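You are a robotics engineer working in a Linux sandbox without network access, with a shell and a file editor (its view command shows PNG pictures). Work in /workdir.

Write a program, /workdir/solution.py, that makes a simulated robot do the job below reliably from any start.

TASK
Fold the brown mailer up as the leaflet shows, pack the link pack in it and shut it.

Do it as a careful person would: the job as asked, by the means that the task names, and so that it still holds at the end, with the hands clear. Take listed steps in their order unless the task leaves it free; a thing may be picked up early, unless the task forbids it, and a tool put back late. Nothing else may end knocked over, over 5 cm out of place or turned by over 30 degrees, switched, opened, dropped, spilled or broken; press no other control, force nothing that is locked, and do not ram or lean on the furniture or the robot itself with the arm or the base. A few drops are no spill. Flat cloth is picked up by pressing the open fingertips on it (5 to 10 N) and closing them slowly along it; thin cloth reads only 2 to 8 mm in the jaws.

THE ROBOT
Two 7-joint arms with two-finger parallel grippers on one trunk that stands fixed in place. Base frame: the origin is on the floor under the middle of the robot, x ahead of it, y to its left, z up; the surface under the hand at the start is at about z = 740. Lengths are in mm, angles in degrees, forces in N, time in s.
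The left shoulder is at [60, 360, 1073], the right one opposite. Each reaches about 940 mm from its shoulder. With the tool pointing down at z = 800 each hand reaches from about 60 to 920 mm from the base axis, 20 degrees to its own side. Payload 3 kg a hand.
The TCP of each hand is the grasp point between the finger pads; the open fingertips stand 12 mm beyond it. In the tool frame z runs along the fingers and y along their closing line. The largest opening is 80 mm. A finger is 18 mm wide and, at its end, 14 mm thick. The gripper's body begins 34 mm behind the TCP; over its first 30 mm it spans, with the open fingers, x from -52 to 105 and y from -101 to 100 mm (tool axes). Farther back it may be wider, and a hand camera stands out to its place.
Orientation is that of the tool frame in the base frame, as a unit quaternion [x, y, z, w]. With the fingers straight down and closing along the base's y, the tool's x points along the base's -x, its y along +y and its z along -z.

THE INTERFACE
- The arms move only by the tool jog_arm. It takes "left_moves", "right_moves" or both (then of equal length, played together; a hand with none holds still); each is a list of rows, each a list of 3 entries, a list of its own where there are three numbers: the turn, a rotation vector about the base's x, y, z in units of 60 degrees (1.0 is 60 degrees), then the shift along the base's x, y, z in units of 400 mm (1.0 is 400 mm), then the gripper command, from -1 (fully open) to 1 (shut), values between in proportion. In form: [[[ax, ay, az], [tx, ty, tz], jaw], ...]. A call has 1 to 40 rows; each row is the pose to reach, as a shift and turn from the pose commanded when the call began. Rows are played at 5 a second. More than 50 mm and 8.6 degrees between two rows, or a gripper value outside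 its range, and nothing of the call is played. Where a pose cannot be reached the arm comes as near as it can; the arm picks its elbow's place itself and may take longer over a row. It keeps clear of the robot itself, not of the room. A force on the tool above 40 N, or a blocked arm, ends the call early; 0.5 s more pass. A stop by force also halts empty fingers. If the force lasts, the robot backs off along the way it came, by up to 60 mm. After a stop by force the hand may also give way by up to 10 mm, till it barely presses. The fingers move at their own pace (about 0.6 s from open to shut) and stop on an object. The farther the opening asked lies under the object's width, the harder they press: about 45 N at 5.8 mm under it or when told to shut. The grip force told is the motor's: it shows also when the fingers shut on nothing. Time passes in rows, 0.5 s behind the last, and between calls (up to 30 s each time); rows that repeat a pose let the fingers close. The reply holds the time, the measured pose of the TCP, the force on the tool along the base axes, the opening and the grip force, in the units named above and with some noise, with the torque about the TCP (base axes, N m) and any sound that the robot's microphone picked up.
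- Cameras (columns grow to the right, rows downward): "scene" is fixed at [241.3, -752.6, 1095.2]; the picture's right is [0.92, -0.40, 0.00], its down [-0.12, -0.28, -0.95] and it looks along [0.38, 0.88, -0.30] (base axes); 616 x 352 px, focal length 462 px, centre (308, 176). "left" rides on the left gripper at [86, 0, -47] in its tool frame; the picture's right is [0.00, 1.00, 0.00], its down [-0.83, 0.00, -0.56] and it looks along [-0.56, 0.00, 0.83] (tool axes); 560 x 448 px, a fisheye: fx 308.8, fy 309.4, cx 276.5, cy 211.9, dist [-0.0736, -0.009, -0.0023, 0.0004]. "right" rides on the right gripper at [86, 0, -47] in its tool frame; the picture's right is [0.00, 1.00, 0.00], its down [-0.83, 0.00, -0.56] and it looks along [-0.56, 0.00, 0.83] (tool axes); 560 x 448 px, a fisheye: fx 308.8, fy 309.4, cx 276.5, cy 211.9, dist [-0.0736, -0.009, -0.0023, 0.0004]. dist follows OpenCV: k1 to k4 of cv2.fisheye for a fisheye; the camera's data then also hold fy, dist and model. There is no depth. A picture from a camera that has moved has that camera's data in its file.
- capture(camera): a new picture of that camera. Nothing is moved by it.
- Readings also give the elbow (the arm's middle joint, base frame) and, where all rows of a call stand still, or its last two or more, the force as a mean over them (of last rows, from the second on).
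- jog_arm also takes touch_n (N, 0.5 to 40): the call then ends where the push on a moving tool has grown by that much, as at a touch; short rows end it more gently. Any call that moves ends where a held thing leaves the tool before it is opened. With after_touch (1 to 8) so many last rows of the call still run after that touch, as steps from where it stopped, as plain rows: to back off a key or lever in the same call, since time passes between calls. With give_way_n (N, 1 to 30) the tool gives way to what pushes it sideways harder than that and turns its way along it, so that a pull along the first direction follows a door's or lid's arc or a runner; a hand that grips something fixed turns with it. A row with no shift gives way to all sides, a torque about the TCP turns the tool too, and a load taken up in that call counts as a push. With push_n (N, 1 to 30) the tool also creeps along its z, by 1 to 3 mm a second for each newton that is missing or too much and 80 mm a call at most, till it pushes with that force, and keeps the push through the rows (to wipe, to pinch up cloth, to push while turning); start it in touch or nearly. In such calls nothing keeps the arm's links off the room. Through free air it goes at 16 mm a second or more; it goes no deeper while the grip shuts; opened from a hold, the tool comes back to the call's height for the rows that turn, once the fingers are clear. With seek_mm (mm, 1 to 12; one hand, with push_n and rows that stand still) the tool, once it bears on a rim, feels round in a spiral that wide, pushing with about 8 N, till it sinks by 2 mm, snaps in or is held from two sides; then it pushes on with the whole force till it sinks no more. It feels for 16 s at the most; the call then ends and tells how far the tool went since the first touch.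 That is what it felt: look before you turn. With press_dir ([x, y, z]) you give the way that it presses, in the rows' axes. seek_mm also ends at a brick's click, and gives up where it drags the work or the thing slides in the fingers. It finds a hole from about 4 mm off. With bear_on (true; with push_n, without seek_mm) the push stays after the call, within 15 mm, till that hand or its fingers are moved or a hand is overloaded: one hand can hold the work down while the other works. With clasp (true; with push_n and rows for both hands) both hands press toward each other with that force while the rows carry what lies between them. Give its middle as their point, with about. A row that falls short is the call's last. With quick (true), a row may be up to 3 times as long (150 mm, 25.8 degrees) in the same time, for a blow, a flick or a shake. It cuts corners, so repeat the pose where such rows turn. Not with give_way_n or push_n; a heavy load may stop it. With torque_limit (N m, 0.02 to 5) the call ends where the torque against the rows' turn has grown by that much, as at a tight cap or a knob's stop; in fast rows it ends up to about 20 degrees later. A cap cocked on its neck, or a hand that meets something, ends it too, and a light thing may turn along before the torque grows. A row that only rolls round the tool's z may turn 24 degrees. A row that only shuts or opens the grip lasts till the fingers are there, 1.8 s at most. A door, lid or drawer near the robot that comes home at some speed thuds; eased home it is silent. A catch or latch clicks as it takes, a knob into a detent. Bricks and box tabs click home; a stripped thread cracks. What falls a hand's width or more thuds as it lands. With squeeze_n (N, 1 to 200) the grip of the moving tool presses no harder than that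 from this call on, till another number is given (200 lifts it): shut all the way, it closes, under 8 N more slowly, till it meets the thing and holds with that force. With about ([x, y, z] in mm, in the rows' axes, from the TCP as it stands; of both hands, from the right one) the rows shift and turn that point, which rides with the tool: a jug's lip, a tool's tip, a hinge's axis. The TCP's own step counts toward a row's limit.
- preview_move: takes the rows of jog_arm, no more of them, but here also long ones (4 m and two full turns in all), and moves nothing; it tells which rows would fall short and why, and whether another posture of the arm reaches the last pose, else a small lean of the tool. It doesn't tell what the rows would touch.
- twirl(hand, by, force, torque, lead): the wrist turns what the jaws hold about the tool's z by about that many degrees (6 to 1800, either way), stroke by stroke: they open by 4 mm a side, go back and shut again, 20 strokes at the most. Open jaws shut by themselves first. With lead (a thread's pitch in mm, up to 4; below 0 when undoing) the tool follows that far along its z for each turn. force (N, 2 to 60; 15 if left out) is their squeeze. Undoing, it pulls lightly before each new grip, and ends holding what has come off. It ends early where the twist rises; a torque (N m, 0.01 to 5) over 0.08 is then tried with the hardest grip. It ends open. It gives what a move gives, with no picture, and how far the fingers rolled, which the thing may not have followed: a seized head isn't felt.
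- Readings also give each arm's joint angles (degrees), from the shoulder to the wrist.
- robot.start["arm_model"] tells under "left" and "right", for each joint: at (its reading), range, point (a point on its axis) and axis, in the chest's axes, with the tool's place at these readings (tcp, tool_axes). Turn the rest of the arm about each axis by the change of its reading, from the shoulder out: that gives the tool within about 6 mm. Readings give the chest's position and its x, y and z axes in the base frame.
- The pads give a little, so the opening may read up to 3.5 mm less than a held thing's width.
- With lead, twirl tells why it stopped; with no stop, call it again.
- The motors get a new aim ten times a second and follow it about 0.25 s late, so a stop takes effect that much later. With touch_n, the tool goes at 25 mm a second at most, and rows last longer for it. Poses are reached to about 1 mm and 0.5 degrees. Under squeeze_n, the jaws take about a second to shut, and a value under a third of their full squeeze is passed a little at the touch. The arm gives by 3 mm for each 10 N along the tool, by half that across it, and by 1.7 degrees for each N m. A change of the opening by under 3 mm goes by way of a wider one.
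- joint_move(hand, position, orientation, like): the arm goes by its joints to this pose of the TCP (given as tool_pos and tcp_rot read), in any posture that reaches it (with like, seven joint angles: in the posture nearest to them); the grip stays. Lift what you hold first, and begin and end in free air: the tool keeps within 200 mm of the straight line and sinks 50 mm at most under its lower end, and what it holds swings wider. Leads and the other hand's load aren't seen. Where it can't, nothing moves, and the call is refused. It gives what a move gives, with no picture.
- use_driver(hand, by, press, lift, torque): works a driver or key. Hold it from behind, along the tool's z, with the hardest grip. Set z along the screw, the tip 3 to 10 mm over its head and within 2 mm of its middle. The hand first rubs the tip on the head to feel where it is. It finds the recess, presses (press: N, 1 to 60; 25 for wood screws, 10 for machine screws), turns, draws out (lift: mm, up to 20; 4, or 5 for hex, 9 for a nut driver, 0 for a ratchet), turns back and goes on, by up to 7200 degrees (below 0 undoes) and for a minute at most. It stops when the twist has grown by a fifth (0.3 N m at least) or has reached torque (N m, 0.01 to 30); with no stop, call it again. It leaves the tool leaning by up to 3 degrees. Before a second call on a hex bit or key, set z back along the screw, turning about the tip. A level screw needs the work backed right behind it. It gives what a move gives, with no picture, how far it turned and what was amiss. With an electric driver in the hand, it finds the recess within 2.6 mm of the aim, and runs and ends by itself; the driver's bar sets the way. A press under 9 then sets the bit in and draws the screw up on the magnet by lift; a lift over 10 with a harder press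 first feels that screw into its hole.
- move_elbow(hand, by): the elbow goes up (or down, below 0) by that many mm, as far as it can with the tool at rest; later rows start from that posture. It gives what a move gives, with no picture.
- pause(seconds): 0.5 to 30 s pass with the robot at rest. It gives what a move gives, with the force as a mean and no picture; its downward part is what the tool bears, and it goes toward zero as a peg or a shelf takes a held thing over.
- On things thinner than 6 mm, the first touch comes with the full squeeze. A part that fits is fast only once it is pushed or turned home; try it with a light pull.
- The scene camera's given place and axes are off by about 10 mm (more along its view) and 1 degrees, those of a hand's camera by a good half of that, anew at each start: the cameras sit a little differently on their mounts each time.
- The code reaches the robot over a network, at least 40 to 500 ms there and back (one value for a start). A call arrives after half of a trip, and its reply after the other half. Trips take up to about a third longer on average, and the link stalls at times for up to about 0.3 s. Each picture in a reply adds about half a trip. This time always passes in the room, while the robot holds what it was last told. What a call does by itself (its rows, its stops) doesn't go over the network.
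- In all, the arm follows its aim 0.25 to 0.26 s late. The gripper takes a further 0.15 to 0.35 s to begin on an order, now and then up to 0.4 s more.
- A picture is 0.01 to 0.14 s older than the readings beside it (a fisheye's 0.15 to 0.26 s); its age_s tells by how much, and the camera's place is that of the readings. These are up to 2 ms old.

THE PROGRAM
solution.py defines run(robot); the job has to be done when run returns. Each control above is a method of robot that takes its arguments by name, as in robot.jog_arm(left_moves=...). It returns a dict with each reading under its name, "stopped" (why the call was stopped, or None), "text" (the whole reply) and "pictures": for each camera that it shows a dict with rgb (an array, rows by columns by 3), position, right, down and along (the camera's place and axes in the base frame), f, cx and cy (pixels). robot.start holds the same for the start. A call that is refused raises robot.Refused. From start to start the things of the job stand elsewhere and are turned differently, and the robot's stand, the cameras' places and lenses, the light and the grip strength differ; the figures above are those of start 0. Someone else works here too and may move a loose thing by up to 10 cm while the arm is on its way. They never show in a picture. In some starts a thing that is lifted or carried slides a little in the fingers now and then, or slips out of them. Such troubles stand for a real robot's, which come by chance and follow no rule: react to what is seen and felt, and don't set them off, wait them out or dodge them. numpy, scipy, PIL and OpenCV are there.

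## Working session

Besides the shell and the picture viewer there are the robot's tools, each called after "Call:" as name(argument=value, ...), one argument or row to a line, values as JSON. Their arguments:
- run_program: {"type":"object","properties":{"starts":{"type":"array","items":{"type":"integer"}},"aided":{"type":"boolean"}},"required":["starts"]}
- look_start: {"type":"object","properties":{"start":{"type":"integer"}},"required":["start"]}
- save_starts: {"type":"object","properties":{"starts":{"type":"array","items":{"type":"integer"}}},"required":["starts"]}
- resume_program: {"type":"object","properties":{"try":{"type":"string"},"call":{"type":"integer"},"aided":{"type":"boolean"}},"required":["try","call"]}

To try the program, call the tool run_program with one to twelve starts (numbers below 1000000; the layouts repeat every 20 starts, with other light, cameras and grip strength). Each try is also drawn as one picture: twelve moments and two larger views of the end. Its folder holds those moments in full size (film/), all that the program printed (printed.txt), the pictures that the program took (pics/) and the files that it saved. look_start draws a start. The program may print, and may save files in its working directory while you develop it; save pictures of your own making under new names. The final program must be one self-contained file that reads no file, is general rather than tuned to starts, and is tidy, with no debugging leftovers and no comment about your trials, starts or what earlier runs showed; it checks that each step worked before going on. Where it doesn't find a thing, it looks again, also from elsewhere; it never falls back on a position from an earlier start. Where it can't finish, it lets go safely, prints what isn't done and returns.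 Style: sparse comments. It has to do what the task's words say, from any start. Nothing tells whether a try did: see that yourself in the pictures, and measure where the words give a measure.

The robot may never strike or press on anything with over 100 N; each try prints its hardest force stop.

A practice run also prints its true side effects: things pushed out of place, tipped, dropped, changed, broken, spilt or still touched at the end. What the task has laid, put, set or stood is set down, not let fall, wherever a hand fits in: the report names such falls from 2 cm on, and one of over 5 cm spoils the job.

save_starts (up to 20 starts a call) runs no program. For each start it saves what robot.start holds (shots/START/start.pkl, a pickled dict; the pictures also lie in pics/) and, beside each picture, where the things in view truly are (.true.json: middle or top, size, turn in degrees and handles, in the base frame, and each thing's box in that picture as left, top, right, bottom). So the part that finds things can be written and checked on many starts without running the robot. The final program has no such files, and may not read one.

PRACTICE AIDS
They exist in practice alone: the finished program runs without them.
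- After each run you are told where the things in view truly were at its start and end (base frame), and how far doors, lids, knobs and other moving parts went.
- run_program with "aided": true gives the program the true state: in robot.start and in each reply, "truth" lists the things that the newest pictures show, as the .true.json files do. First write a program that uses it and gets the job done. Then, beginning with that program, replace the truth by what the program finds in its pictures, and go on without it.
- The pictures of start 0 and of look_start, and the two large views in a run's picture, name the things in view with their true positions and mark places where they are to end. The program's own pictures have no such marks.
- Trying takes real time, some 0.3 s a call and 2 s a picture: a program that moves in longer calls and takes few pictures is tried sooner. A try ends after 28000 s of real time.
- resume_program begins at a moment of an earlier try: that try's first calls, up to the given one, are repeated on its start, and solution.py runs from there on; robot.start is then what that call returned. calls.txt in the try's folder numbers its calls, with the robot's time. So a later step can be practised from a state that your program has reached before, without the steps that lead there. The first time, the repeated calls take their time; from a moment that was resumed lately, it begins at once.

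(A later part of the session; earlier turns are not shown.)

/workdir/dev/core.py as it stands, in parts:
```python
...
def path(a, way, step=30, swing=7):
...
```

```bash
cd /workdir && sed -n 960,1264p solution.py
```

```text
    A.heard = ''
    for squeeze in (9, 12, 16):
        for w in (25, 20, 15):
            A.play(h, [astride(B, h, 85, 11, w=w)] * 3, squeeze_n=20)
        A.play(h, [astride(B, h, 85, 11, w=10)._replace(w=0)] * 7, squeeze_n=squeeze)
        if pressed_home():
            return True
        if 'click' in A.heard:
            A.grip(h, 14)
            pressed_home()
            return True
    return False


def roll_side(A, S, attempt, h):
    """Raises the outer wall, then the inner finger rolls the rest of the flap over the ears and down."""
    def flap(a, r):
        off = 1.5 + 9 * abs(sin(a + 50))
        return from_side(B, h, 83.3 + r * cos(a) + off * sin(a), -25, 1.5 + r * sin(a) - off * cos(a), 50)
    g, creases = OTHER[h], (h + ' outer', h + ' top', h + ' inner')
    S.expect(dict(zip(creases, ((0, 45, 50, 52, 89), (0, 0, 45, 50, 92), (0, 0, 10, 63, 87)))))
    hold_for(A, S, h)
    B = S.frame()
    if S.state[creases[0]] < 38:
        A.fly(h, from_side(B, h, 215, -25, 16, 50, off=EDGE), flap(88, 42))
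        B = S.look()
        outside, inside = (from_side(B, h, x, -25, 17, 50, off=EDGE) for x in (215, 174))
        slip_under(A, B, h, outside, inside, LIFT_FOR_SIDE)
        A.shift(g, vec(0, 0, -3))
        B = S.look(dict(zip(creases, (8, 4, 4))))
        require(S.state[creases[0]] > 3, 'the flap is not on the fingers')
        A.go(h, *[flap(a, r) for a, r in ((20, 90), (35, 85), (50, 70), (65, 50), (80, 42), (88, 42))], step=6)
        A.go(h, flap(45, 55), flap(15, 120), step=12)
        S.note(dict(zip(creases, (45, 0, 0))))
    sweep = (215, 31), (202, 31), (182, 39), (164, 53), (136, 63), (105, 62), (92, 52), (86, 37)
    # A flap that is curled already only needs its outer wall pushed up again.
    if sum(S.state[crease] for crease in creases) > 120:
        sweep = (165, 45), (135, 45), (118, 38), (102, 36), (86, 35), (85.5, 25)
    over = [astride(B, h, x, z, 34) for x, z in sweep]
    down = [astride(B, h, 85.5, min(z, sweep[-1][1]), cant) for z, cant in ((34, 24), (33, 12), (30, 0), (19, 0), (11, 0))]
    A.fly(h, *over, *down, height=100)
    d = S.look().c - B.c
    A.go(h, raised(moved(over[0], d), 70), moved(over[0], d), step=15)
    A.go(h, *[moved(q, d) for q in over], step=6)
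    A.let_go(g)
    A.park(g)
    try:
        A.go(h, *[moved(q, d) for q in down], step=3, swing=3)
        seated = seat(A, S.frame(), h)
    except Trouble:
        seated = False
    # An unlatched wall springs open and would stick between narrow jaws.
    A.let_go(h, 40 if seated else 76, 72)
    A.shift(h, B.dir(0, -30, 0))
    inspect(A, S, h, dict(zip(creases, (89, 92, 87))))
    require(seated and S.state[creases[0]] > UPRIGHT, 'the side wall has not latched')


def on_lid(lid, a, tuck=0, d=0, out=0):
    """y and z of a point a along the lid and then d along the tuck flap, out beyond their middle plane."""
    last = lid + tuck
    return LID + a * vec(-sin(lid), cos(lid)) + d * vec(-sin(last), cos(last)) + out * vec(cos(last), sin(last))


def tipped(B, p, az, lean, tip, w, off=(0, 0, TIP)):
    """A pose whose top is tipped toward the front of the box."""
    return about(B.pose(p, az, lean, w=w, off=off), B.at(*p), B.dir(1, 0, 0), tip)


def tuck_pose(B, h, lid, tuck, w=0, d=13):
    return tipped(B, (-20 * SIDE[h], *on_lid(lid, 99.6, tuck, d)), 90 + 90 * SIDE[h], -8, lid + tuck, w)


def keep_in_place(A, S):
    """Brings the box back to where there is room for the lid and the hands."""
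    B, goal = S.frame(), station(A.room, 'right')
    if np.linalg.norm(B.c - goal.c) > 25 or abs(wrap(B.yaw - goal.yaw)) > 8:
        take_front(A, S, 'left', goal)
        A.let_go('left')
        A.shift('left', goal.dir(0, -25, 0))


def take_tuck(A, S, h, then=()):
    """Takes the tuck flap as it stands and holds the lid upright by it."""
    lid, tuck = S.state['back'] - 90 + S.state['lid'], S.state['tuck']
    B = S.frame()
    A.fly(h, tuck_pose(B, h, lid, tuck, 70, 60), tuck_pose(B, h, -1, 1), *[tuck_pose(B, h, *a) for a in then], height=225)
    B = S.look()
    A.go(h, tuck_pose(B, h, lid, tuck, 70, 60), tuck_pose(B, h, lid, tuck, 70), step=15)
    A.grip(h, 0, squeeze_n=60)
    require(1 < A.width(h) < 6, 'the tuck flap is not in the jaws')
    A.holds[h] = 'tuck flap'
    A.go(h, *[tuck_pose(B, h, *a) for a in np.linspace((lid, tuck), (-1, 1), 2 + int(abs(lid) / 5))[1:]], step=8)
    A.shift(h, vec(0, 0, -2), step=1)
    S.note({'lid': 89 - S.state['back'], 'tuck': 1})


def fold_wing(A, S, attempt, h):
    """One finger bends the wing forward, and both squeeze it against the lid."""
    def pose(x, y):
        return from_side(B, h, x, y + 30, 114, 72, 32, EDGE)
    g, wing = OTHER[h], h + ' wing'
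    S.expect({wing: (0, 50, 90)})
    if A.holds[h]:
        A.let_go(h, 50, 50)
    keep_in_place(A, S)
    A.park(h, 250 if A.cmd[h].p[2] > TABLE + 150 else 170)
    take_tuck(A, S, g)
    B = S.frame()
    A.fly(h, pose(150, 68), pose(53, 20))
    B = S.look()
    A.go(h, pose(150, 68), pose(101, 68), step=15)
    arc = [pose(72 + 29 * cos(a) + 1.5 * sin(a), 52.5 - 29 * sin(a) + 1.5 * cos(a)) for a in span(0, 80, 20)]
    A.go(h, *arc, pose(70, 22), pose(53, 20), step=5)
    A.grip(h, 8 - min(attempt, 2))
    A.stay(h)
    A.grip(h, 32)
    A.go(h, pose(80, 20), step=5)
    A.go(h, pose(150, 20), step=20)
    S.look({wing: 91})
    require(S.state[wing] > 72, 'the wing does not stay in')


def steady_box(A, S):
    """The right hand bears on the top of the right wall."""
    if A.holds['right'] != 'box':
        def pose(x, z):
            return from_side(B, 'right', x, 0, z, 75, 60, (-9, 0, TIP))
        B = S.frame()
        A.fly('right', pose(150, 70), pose(81.5, 59))
        B = S.look()
        A.go('right', pose(150, 70), pose(81.5, 59), step=20)
        A.bear('right', 22)
        A.holds['right'] = 'box'


LID_OUTCOMES = {'lid': (0, -25, -47, 20, 45, 91), 'tuck': (0, 30, 56, 56, 50, 88)}


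def open_lid(A, S, attempt):
    """Swings the lid back by its tuck flap, which creases that flap on the way."""
    S.expect(LID_OUTCOMES)
    swing = [(a, -1.2 * a) for a in span(-5, -95, 5)] + [(a, -14 - 1.35 * a) for a in span(-90, -55, 5)]
    if not A.holds['left']:
        keep_in_place(A, S)
        A.park('left')
    steady_box(A, S)
    if not A.holds['left']:
        take_tuck(A, S, 'left', swing)
    A.go('left', *[tuck_pose(S.frame(), 'left', *a) for a in swing], step=8)
    A.let_go('left', 40, 50)
    A.park('left', 220)
    S.look({'lid': -47, 'tuck': 56})
    require(S.state['lid'] < -35 and S.state['tuck'] > 35, 'the lid does not stay back')


def packed(B, P):
    x, y, _ = B.local(P.c)
    return abs(x) < 11 and abs(y - 3) < 10 and abs(sin(P.yaw - B.yaw)) < 0.12


def pack_in(A, S, attempt):
    """Carries the pack low up to the box, and lifts it no more than over the wall."""
    def grasp(z, w=0):
        return P.pose((0, 0, z), az, w=w)

    def at_box(x, z):
        return moved(B.pose((x, 1, z + sunk), 180), -aside)
    S.expect({})
    P = S.find_pack([S.view('left')]) or A.room.pack or S.frame()
    steady_box(A, S)
    B, A.room.pack, aside, sunk = S.frame(), None, np.zeros(3), 0
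    az = min((0, 180), key=lambda a: A.cost('left', [P.pose((0, 0, 16), a), at_box(-160, 28)]) + abs(wrap(P.yaw + a - 90)) / 300)
    A.fly('left', grasp(150), grasp(16), at_box(-160, 28), at_box(0, 80), at_box(0, 19), height=150)
    inside = np.all(abs(B.local(P.c)[:2]) < (50, 35))
    planned, P = P, S.find_pack([S.view('left')], 3 * inside)
    require(P and np.linalg.norm(P.c - planned.c) < 30, 'the pack has moved')
    if packed(B, P):
        return
    az, w, A.room.pack = az + 180 * (abs(wrap(P.yaw - planned.yaw)) > 90), 58 if inside else 75, None
    A.go('left', grasp(60 if inside else 42, w), step=15)
    require(not A.go('left', grasp(16 + 3 * inside, w), step=4, touch_n=8), 'something is in the way of the fingers')
    A.grip('left', 0, squeeze_n=35)
    require(46 < A.width('left') < 56, 'the pack is not in the jaws')
    A.holds['left'] = 'pack'
    A.shift('left', vec(0, 0, 12), step=6)
    if B.local(P.c)[0] < -140:
        A.go('left', at_box(-165, 28), step=20)
        aside, sunk = S.held_pack('left', 12)
        require(np.linalg.norm(aside) < 15 and sunk < 7, 'the pack has slid in the jaws')
    A.go('left', raised(A.cmd['left'], 74 + TIP + sunk), at_box(0, 74), step=20)
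    A.go('left', at_box(0, 12), step=4, touch_n=6)
    if B.local(A.point('left'))[2] > 34:
        A.go('left', at_box(0, 84), at_box(-165, 84), step=20)
        raise Trouble('the pack does not go down into the box')
    A.let_go('left', 56, 115)
    P = S.find_pack([S.view('left')], 3)
    require(P and packed(S.look(), P), 'the pack does not lie in the middle of the box')


def push_lid_back(A, S):
    """The tuck flap only bends in while the lid springs back against the fingers."""
    def pose(lid):
        y, z = on_lid(lid, 99.6, S.state['tuck'], 42, 1.5)
        return B.pose((-30, y - 14, z - 18), 180)
    B, lid = S.frame(), S.state['back'] - 90 + S.state['lid']
    before = moved(pose(lid), B.dir(0, -15, 0))
    A.fly('left', before, pose(-60), height=170)
    A.go('left', raised(before, 170)._replace(w=0), before, *map(pose, span(lid, -60, 8)), step=10)
    A.go('left', *map(pose, span(-60, 10, 10)), moved(pose(10), B.dir(0, -30, 20)), step=15)
    S.look({'lid': -10})
    require(S.state['lid'] < 20, 'the lid does not stay back')


def shut_lid(A, S, attempt):
    """One finger leads the lid, the other bends the tuck flap in behind the front wall."""
    def behind(lid, x=52, tip=-15):
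        return tipped(B, (-x, *on_lid(lid, 80, out=1.5)), 0, 62, tip, 0, (-9 if lid > tip else 9, 14, TIP))

    def vee(lid, tuck):
        tip = lid - 90 + np.degrees(np.arcsin((24 * sin(tuck) + 1.5 - 1.5 * cos(tuck)) / 50))
        return tipped(B, (-52, *on_lid(lid, 99.6, tuck, 24, 1.5)), 0, 62, tip, 50, (-9, 25, TIP))

    def flat(lid, a, tip=0):
        return tipped(B, (-52, *on_lid(lid, a, out=1.5)), 0, 62, tip, 50, (-9, -25, TIP))
    S.expect(LID_OUTCOMES)
    if S.state['lid'] > 85:
        return
    A.room.pack = None
    steady_box(A, S)
    if S.state['lid'] > 20:
        push_lid_back(A, S)
    B, first = S.frame(), min(S.state['lid'] + S.state['back'] - 106, 10)
    A.fly('left', behind(first, 130), behind(first), behind(45), vee(48, 0), vee(71, 108), flat(93, 66), height=200)
    B = S.look()
    A.go('left', behind(first, 130), behind(first), step=20)
    A.go('left', *map(behind, span(first, 45, 8)), behind(48, tip=-42), step=10)
    A.go('left', *[vee(*a) for a in ((48, 0), (48, 30), (50, 60), (53, 85), (57, 105), (62, 112), (67, 112), (71, 108))], step=4, swing=4)
    A.go('left', flat(74, 58, 5), flat(77, 68), flat(83, 68), step=3)
    A.go('left', flat(98, 66), step=1.5, touch_n=7)
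    A.shift('left', vec(0, 0, 15), step=2)
    A.park('left')
    A.holds['right'] = None
    A.park('right')
    S.look({'lid': 90, 'tuck': 88})
    require(S.state['lid'] + S.state['back'] > 175, 'the lid does not stay shut')


def withdraw(A):
    """Lets go of everything and takes both hands away."""
    for h in sorted(SIDE, key=lambda h: -A.cmd[h].p[2]):
        try:
            if A.holds[h] == 'pack' and A.width(h) > 40:
                A.shift(h, vec(0, 0, TABLE + 15 - A.cmd[h].p[2]), step=4, touch_n=6)
            if A.point(h)[2] < TABLE + 2:
                A.shift(h, vec(0, 0, 4))
            if A.cmd[h].p[2] < TABLE + 200:
                A.let_go(h, min(max(A.width(h) + 8, 36), 80), 50)
        except Trouble:
            A.sync(h)
        A.holds[h] = None
    for h in sorted(SIDE, key=lambda h: -A.cmd[h].p[2]):
        A.park(h, 230)


STEPS = (('find the blank and the pack', survey),
         ('raise the front wall', raise_front),
         ('raise the back wall', raise_back),
         ('fold the right ears in', fold_ears, 'right'),
         ('fold the left ears in', fold_ears, 'left'),
         ('roll the left side in', roll_side, 'left'),
         ('roll the right side in', roll_side, 'right'),
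         ('fold the left wing', fold_wing, 'left'),
         ('fold the right wing', fold_wing, 'right'),
         ('crease the tuck flap and open the lid', open_lid),
         ('put the pack in', pack_in),
         ('shut the lid', shut_lid))


def work(A, S, step, *hand):
    """Does a step, starting over if need be; returns what was wrong at the last attempt."""
    for attempt in range(5):
        try:
            if attempt:
                withdraw(A)
                if S.state:
                    S.find(attempt - 1)
            return step(A, S, attempt, *hand)
        except (Trouble, ValueError, IndexError) as trouble:
            why = trouble
    return why


def run(robot):
    A = Arms(robot)
    S = Sight(A)
    for i, (_, *step) in enumerate(STEPS):
        why = work(A, S, *step)
        if why:
            print('Not done: %s. Reason: %s.' % (', '.join(s[0] for s in STEPS[i:]), why))
            break
    try:
        withdraw(A)
    except Trouble as why:
        print('The hands are not clear: %s.' % why)
```

```bash
cd /workdir && for r in 065_start114 064_start106 065_start116 064_start102; do echo $r; sed -n 30,64p runs/$r/calls.txt | awk '{printf "%s:%s:%s ", $1,$2,substr($4,1,3)}'; echo; done; ls runs/065_start113/pics/*left.png | tail -12; python3 - <<'E'
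import glob,cv2,numpy as np,os
L=[f for f in sorted(glob.glob('runs/065_start113/pics/*left.png')) if int(os.path.basename(f)[:3])>=335][:8]
L+=[f for f in sorted(glob.glob('runs/064_start102/pics/*.png')) if 25<=int(os.path.basename(f)[:3])<=92][-12:]
T=[]
for f in L:
    im=cv2.resize(cv2.imread(f),(336,269)); cv2.putText(im,f.split('/')[1][9:]+' '+os.path.basename(f)[:-4],(3,16),0,.55,(0,255,255),2); T.append(im)
while len(T)%4: T.append(T[0]*0)
cv2.imwrite('dev/t.png',np.vstack([np.hstack(T[i:i+4]) for i in range(0,len(T),4)]))
E
```

```text
065_start114
30:66.5:jog 31:67.8:jog 32:69.1:jog 33:70.5:jog 34:71.8:jog 35:78.4:jog 36:80.8:jog 37:81.0:cap 38:81.5:cap 39:89.4:jog 40:91.4:jog 41:92.8:jog 42:94.5:jog 43:95.8:jog 44:101.8:jog 45:103.8:jog 46:107.3:joi 47:109.5:jog 48:112.8:joi 49:113.0:cap 50:113.4:cap 51:118.9:joi 52:119.1:cap 53:119.5:cap 54:122.6:jog 55:124.2:jog 56:132.9:jog 57:134.9:jog 58:135.1:cap 59:135.5:cap 60:138.6:joi 61:140.6:jog 62:143.3:jog 63:145.0:jog 64:147.7:jog 
064_start106
30:67.0:jog 31:68.3:jog 32:69.6:jog 33:71.0:jog 34:72.3:jog 35:73.6:jog 36:75.0:jog 37:81.6:jog 38:84.0:jog 39:84.2:cap 40:84.7:cap 41:92.6:jog 42:94.5:jog 43:95.8:jog 44:97.2:jog 45:98.5:jog 46:104.4:jog 47:106.4:jog 48:109.0:joi 49:110.2:jog 50:111.2:jog 51:112.7:jog 52:115.1:jog 53:117.6:joi 54:119.2:joi 55:120.8:joi 56:121.1:cap 57:121.5:cap 58:125.5:joi 59:129.7:joi 60:129.9:cap 61:130.4:cap 62:135.7:jog 63:137.1:jog 64:139.7:jog 
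065_start116
30:63.0:jog 31:64.2:jog 32:65.4:jog 33:71.8:jog 34:74.0:jog 35:74.0:cap 36:74.3:cap 37:83.1:jog 38:84.9:jog 39:86.1:jog 40:87.1:jog 41:88.3:jog 42:94.1:jog 43:95.9:jog 44:98.3:joi 45:99.3:jog 46:100.0:jog 47:101.4:jog 48:103.7:jog 49:105.7:joi 50:107.0:joi 51:108.7:joi 52:108.7:cap 53:108.9:cap 54:114.0:joi 55:118.0:joi 56:118.1:cap 57:118.3:cap 58:123.0:jog 59:124.3:jog 60:126.3:jog 61:126.4:cap 62:126.6:cap 63:131.0:joi 64:132.8:jog 
064_start102
30:66.1:cap 31:70.2:jog 32:71.5:jog 33:72.9:jog 34:74.2:jog 35:75.6:jog 36:77.0:jog 37:78.1:jog 38:79.5:jog 39:86.1:jog 40:88.5:jog 41:88.8:cap 42:89.3:cap 43:97.2:jog 44:99.2:jog 45:100.5:jog 46:102.1:jog 47:103.5:jog 48:109.4:jog 49:111.9:jog 50:115.0:joi 51:117.3:jog 52:119.8:joi 53:120.1:cap 54:120.5:cap 55:125.2:joi 56:125.5:cap 57:126.0:cap 58:128.9:jog 59:130.3:jog 60:133.1:jog 61:133.3:cap 62:133.8:cap 63:136.6:joi 64:138.6:jog 
runs/065_start113/pics/377_left.png
runs/065_start113/pics/379_left.png
runs/065_start113/pics/386_left.png
runs/065_start113/pics/398_left.png
runs/065_start113/pics/400_left.png
runs/065_start113/pics/402_left.png
runs/065_start113/pics/409_left.png
runs/065_start113/pics/415_left.png
runs/065_start113/pics/420_left.png
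runs/065_start113/pics/421_left.png
runs/065_start113/pics/426_left.png
runs/065_start113/pics/440_left.png
```

View /workdir/dev/t.png

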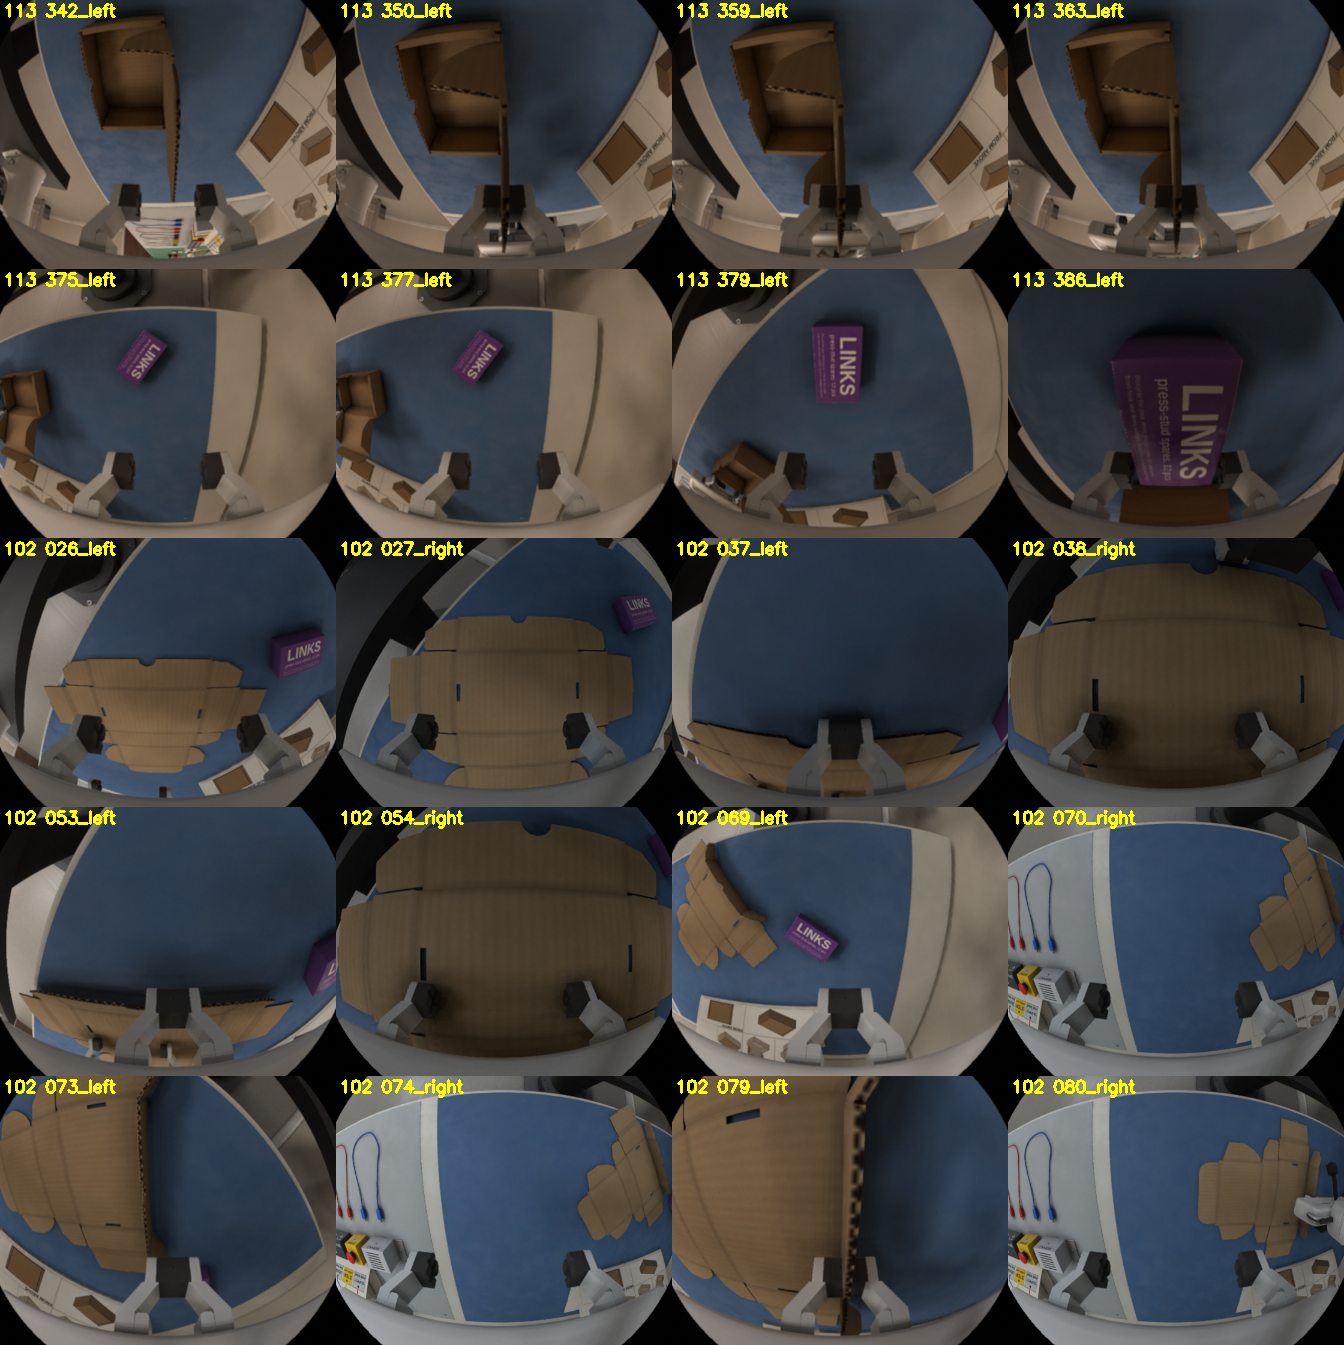

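```bash
cd /workdir && python3 - <<'E'
import glob,cv2,numpy as np,os
L=[f for f in sorted(glob.glob('runs/065_start113/pics/*left.png')) if int(os.path.basename(f)[:3])>=386][:8]
L+=[f for f in sorted(glob.glob('runs/064_start102/pics/*.png')) if 79<=int(os.path.basename(f)[:3])][:12]
T=[]
for f in L:
    im=cv2.resize(cv2.imread(f),(336,269)); im=np.clip(im*1.4,0,255).astype(np.uint8); cv2.putText(im,f.split('/')[1][9:]+' '+os.path.basename(f)[:-4],(3,16),0,.55,(0,255,255),2); T.append(im)
while len(T)%4: T.append(T[0]*0)
cv2.imwrite('dev/t.png',np.vstack([np.hstack(T[i:i+4]) for i in range(0,len(T),4)]))
E
sed -n 335,378p runs/065_start113/calls.txt | awk '{printf "%s:%s:%s ", $1,$2,substr($4,1,3)}'; echo; sed -n 58,100p runs/064_start102/calls.txt | awk '{printf "%s:%s:%s ", $1,$2,substr($4,1,3)}'
```

```text
335:635.4:cap 336:638.8:jog 337:640.8:jog 338:642.8:jog 339:643.7:jog 340:646.5:jog 341:646.6:cap 342:648.0:jog 343:649.4:jog 344:650.5:jog 345:652.4:jog 346:653.8:jog 347:655.7:jog 348:658.6:joi 349:660.7:jog 350:663.5:joi 351:665.0:joi 352:666.7:joi 353:666.8:cap 354:667.0:cap 355:668.5:cap 356:672.1:joi 357:672.2:cap 358:672.5:cap 359:675.7:jog 360:677.6:jog 361:679.2:jog 362:682.0:joi 363:682.1:cap 364:685.3:jog 365:687.3:jog 366:689.0:jog 367:690.0:jog 368:691.0:jog 369:691.1:cap 370:694.4:jog 371:698.5:jog 372:700.0:jog 373:702.1:jog 374:702.2:cap 375:702.9:cap 376:703.1:cap 377:705.4:jog 378:707.4:joi 
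58:128.9:jog 59:130.3:jog 60:133.1:jog 61:133.3:cap 62:133.8:cap 63:136.6:joi 64:138.6:jog 65:141.3:jog 66:143.1:jog 67:145.8:jog 68:147.2:jog 69:148.6:jog 70:149.8:jog 71:151.9:joi 72:153.7:joi 73:155.5:jog 74:157.7:jog 75:159.4:jog 76:159.7:cap 77:160.1:cap 78:163.1:jog 79:164.7:jog 80:166.0:jog 81:167.7:jog 82:170.2:jog 83:172.5:joi 84:174.9:jog 85:177.2:joi 86:178.7:joi 87:180.6:joi 88:180.9:cap 89:181.3:cap 90:184.9:joi 91:188.7:joi 92:189.0:cap 93:189.4:cap 94:192.5:jog 95:194.0:jog 96:195.4:jog 97:195.6:cap 98:196.1:cap 99:199.0:joi 100:201.0:jog 
```

View /workdir/dev/t.png

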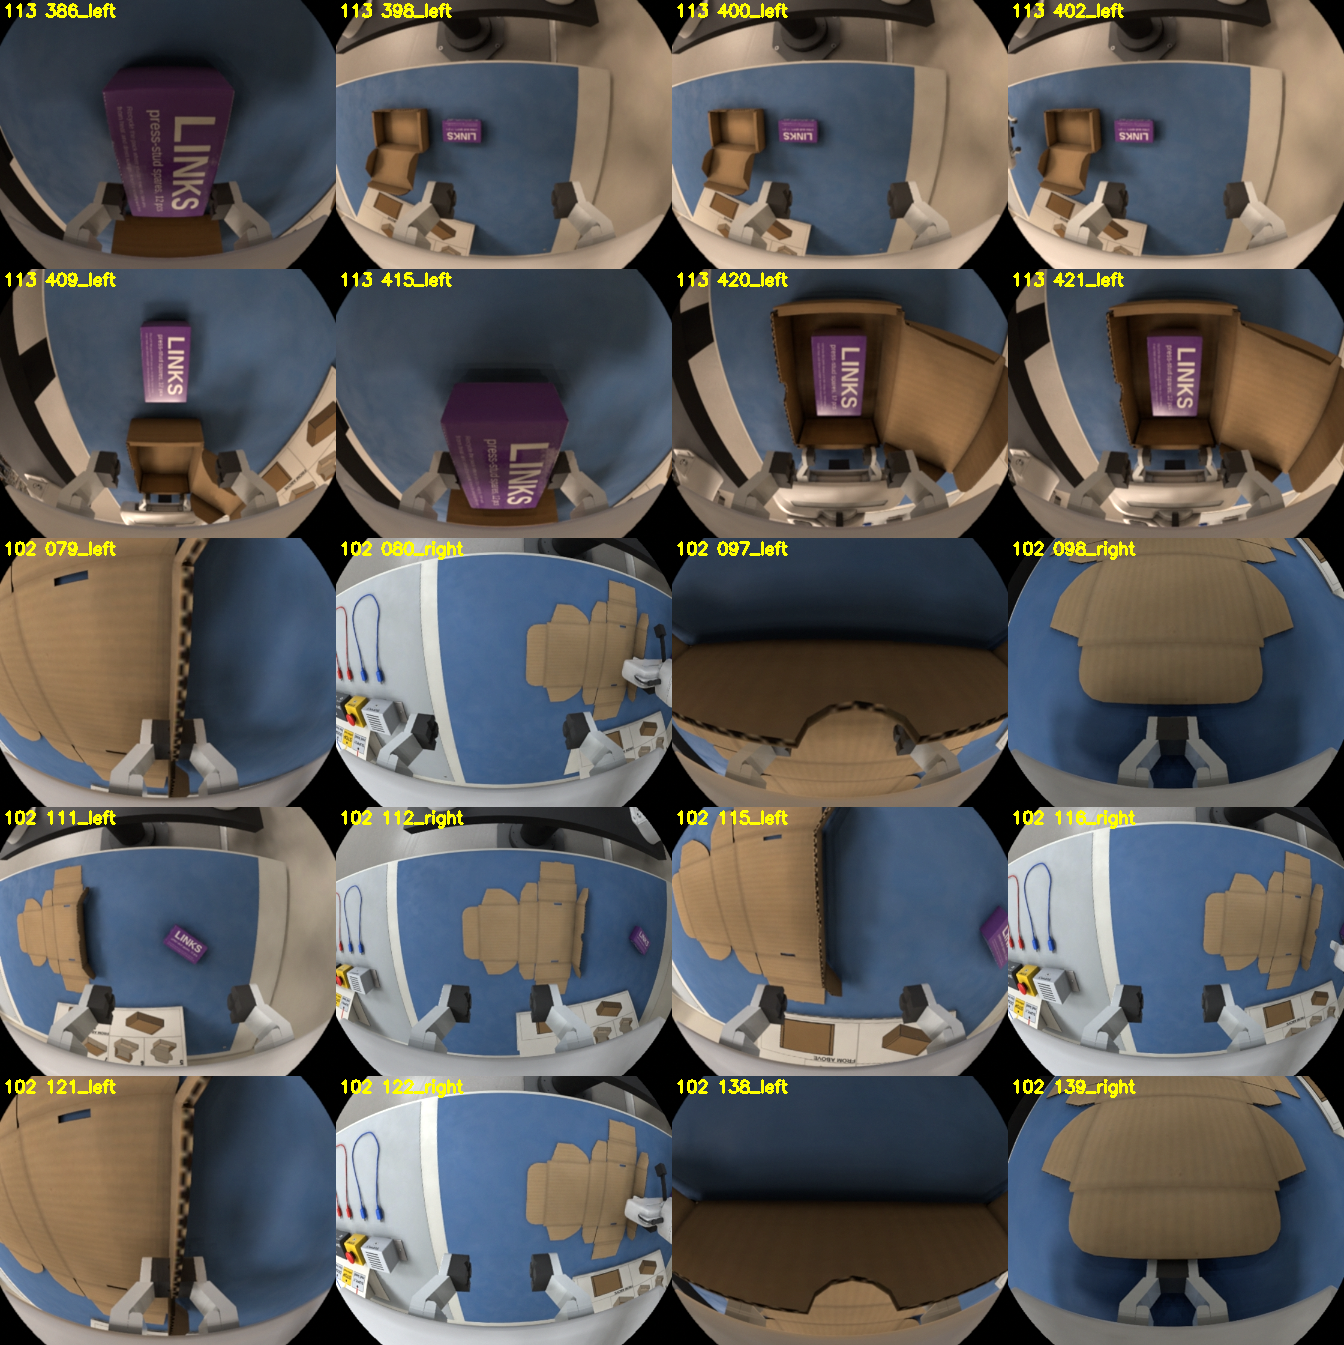

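```bash
cd /workdir && cat > solution.py <<'E'
def run(robot):
    print(robot.start['text'])
E
```

```text
(no output)
```

Call:
resume_program(
  try="065_start116",
  call=45,
)

```text
start 116: the program ran to its end; ended at 100 s after 0 calls; force stops 0; side effects: none; picture: runs/066_start116/film.png
truly, at the start (base frame, mm): brown mailer middle [464.0, -106.0, 741.0], turned -148.0 degrees; link pack middle [446.0, 184.0, 755.0], turned -1.0 degrees; brown mailer inside top [466.0, -109.0, 743.0], turned -148.0 degrees; brown mailer right lid wing middle [468.0, -281.0, 741.0], turned to 0.0 degrees (shut 90.0, open 0.0); brown mailer tuck flap middle [580.0, -293.0, 741.0], turned to -0.0 degrees (shut 90.0, open 0.0); brown mailer lid middle [543.0, -233.0, 741.0], turned to -0.0 degrees (shut 90.0, open 0.0); brown mailer right back ear middle [416.0, -222.0, 741.0], turned to 0.0 degrees (shut 90.0, open 0.0); brown mailer back wall middle [504.0, -170.0, 741.0], turned to -0.0 degrees (shut 90.0, open 0.0); brown mailer left lid wing middle [619.0, -187.0, 741.0], turned to 0.0 degrees (shut 90.0, open 0.0); brown mailer right outer wall middle [373.0, -162.0, 741.0], turned to -0.0 degrees (shut 90.0, open 0.0); brown mailer right wall top middle [350.0, -177.0, 741.0], turned to -0.0 degrees (shut 90.0, open 0.0); brown mailer right inner wall middle [327.0, -191.0, 741.0], turned to 0.0 degrees (shut 90.0, open 0.0); brown mailer left back ear middle [590.0, -115.0, 741.0], turned to 0.0 degrees (shut 90.0, open 0.0); brown mailer left front ear middle [512.0, 11.0, 741.0], turned to -0.0 degrees (shut 90.0, open 0.0); brown mailer left inner wall middle [602.0, -21.0, 741.0], turned to 0.0 degrees (shut 90.0, open 0.0);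 brown mailer left wall top middle [579.0, -35.0, 741.0], turned to -0.0 degrees (shut 90.0, open 0.0)
truly, at the end (base frame, mm): brown mailer middle [466.0, -106.0, 742.0], turned -149.0 degrees; link pack middle [446.0, 184.0, 755.0], turned -1.0 degrees; brown mailer inside top [468.0, -109.0, 743.0], turned -149.0 degrees; brown mailer front wall middle [439.0, -61.0, 765.0], turned to 87.5 degrees (shut 90.0, open 0.0); brown mailer back wall middle [505.0, -170.0, 742.0], turned to 0.0 degrees (shut 90.0, open 0.0); brown mailer right front ear middle [348.0, -103.0, 764.0], turned to -28.0 degrees (shut 90.0, open 0.0); brown mailer right outer wall middle [374.0, -161.0, 742.0], turned to 0.1 degrees (shut 90.0, open 0.0); brown mailer right back ear middle [417.0, -222.0, 742.0], turned to 0.1 degrees (shut 90.0, open 0.0); brown mailer right wall top middle [350.0, -175.0, 742.0], turned to -0.0 degrees (shut 90.0, open 0.0); brown mailer left front ear middle [519.0, 0.0, 764.0], turned to -28.0 degrees (shut 90.0, open 0.0); brown mailer lid middle [543.0, -234.0, 742.0], turned to -0.0 degrees (shut 90.0, open 0.0); brown mailer right inner wall middle [328.0, -189.0, 742.0], turned to -0.0 degrees (shut 90.0, open 0.0); brown mailer left outer wall middle [558.0, -50.0, 742.0], turned to 0.0 degrees (shut 90.0, open 0.0); brown mailer left back ear middle [592.0, -116.0, 742.0], turned to 0.0 degrees (shut 90.0, open 0.0); brown mailer right lid wing middle [467.0, -281.0, 742.0], turned to -0.0 degrees (shut 90.0, open 0.0); brown mailer left wall top middle [581.0, -36.0, 742.0], turned to -0.0 degrees (shut 90.0, open 0.0)
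truly, parts that move: brown mailer right lid wing turns from 90 (shut) to 0 (open) degrees: 0 at the start, 0 to 0 on the way, -0 at the end; brown mailer tuck flap turns from 90 (shut) to 0 (open) degrees: -0 at the start, -0 to -0 on the way, -0 at the end; brown mailer lid turns from 90 (shut) to 0 (open) degrees: -0 at the start, -0 to -0 on the way, -0 at the end; brown mailer right back ear turns from 90 (shut) to 0 (open) degrees: 0 at the start, 0 to 0.1 on the way, 0.1 at the end; brown mailer back wall turns from 90 (shut) to 0 (open) degrees: -0 at the start, -0 to 0.1 on the way, 0 at the end; brown mailer left lid wing turns from 90 (shut) to 0 (open) degrees: 0 at the start, 0 to 0 on the way, 0 at the end; brown mailer right outer wall turns from 90 (shut) to 0 (open) degrees: -0 at the start, -0 to 0.1 on the way, 0.1 at the end; brown mailer right wall top turns from 90 (shut) to 0 (open) degrees: -0 at the start, -0 to -0 on the way, -0 at the end
time: 99.9
left_tool_pos: [440.0, 309.7, 1029.8]
left_tcp_rot: [0.002, 0.991, -0.001, -0.13]
left_ft_force: [0.2, 0.6, -0.6]
left_wrist_torque: [0.01, 0.04, 0.0]
left_grip_width: 0.1
left_grasp_force: 27.4
left_joint angles: [-26.2, -19.9, 31.3, 140.8, 11.4, 72.0, -3.0]
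left_elbow: [42.7, 300.3, 1394.7]
right_tool_pos: [451.7, -135.5, 899.9]
right_tcp_rot: [0.455, 0.815, 0.175, -0.314]
right_ft_force: [0.2, 0.4, -0.1]
right_wrist_torque: [0.01, 0.03, 0.0]
right_grip_width: 79.8
right_grasp_force: 0.1
right_joint angles: [-10.8, 9.3, 28.2, 138.5, 45.7, 55.4, 41.7]
right_elbow: [187.9, -347.0, 1371.9]
right joints allow a turn about the tool's z of: [70.0, -250.0]
chest position: [0.1, -0.0, 1073.0]
chest axes: [[1.0, 0.0, -0.0002], [0.0, 1.0, 0.0001], [0.0002, -0.0001, 1.0]]
```

```bash
cd /workdir && cp dev/v064/solution.py solution.py && md5sum solution.py && ls -dt runs/* | head -2 && cat $(ls -dt runs/* | head -1)/printed.txt
```

```text
f8c31c9f849443aa04fd195cef3bd6c3  solution.py
runs/066_start116
runs/065_start112
time: 99.9
left_tool_pos: [440.0, 309.7, 1029.8]
left_tcp_rot: [0.002, 0.991, -0.001, -0.13]
left_ft_force: [0.2, 0.6, -0.6]
left_wrist_torque: [0.01, 0.04, 0.0]
left_grip_width: 0.1
left_grasp_force: 27.4
left_joint angles: [-26.2, -19.9, 31.3, 140.8, 11.4, 72.0, -3.0]
left_elbow: [42.7, 300.3, 1394.7]
right_tool_pos: [451.7, -135.5, 899.9]
right_tcp_rot: [0.455, 0.815, 0.175, -0.314]
right_ft_force: [0.2, 0.4, -0.1]
right_wrist_torque: [0.01, 0.03, 0.0]
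right_grip_width: 79.8
right_grasp_force: 0.1
right_joint angles: [-10.8, 9.3, 28.2, 138.5, 45.7, 55.4, 41.7]
right_elbow: [187.9, -347.0, 1371.9]
right joints allow a turn about the tool's z of: [70.0, -250.0]
chest position: [0.1, -0.0, 1073.0]
chest axes: [[1.0, 0.0, -0.0002], [0.0, 1.0, 0.0001], [0.0002, -0.0001, 1.0]]
```

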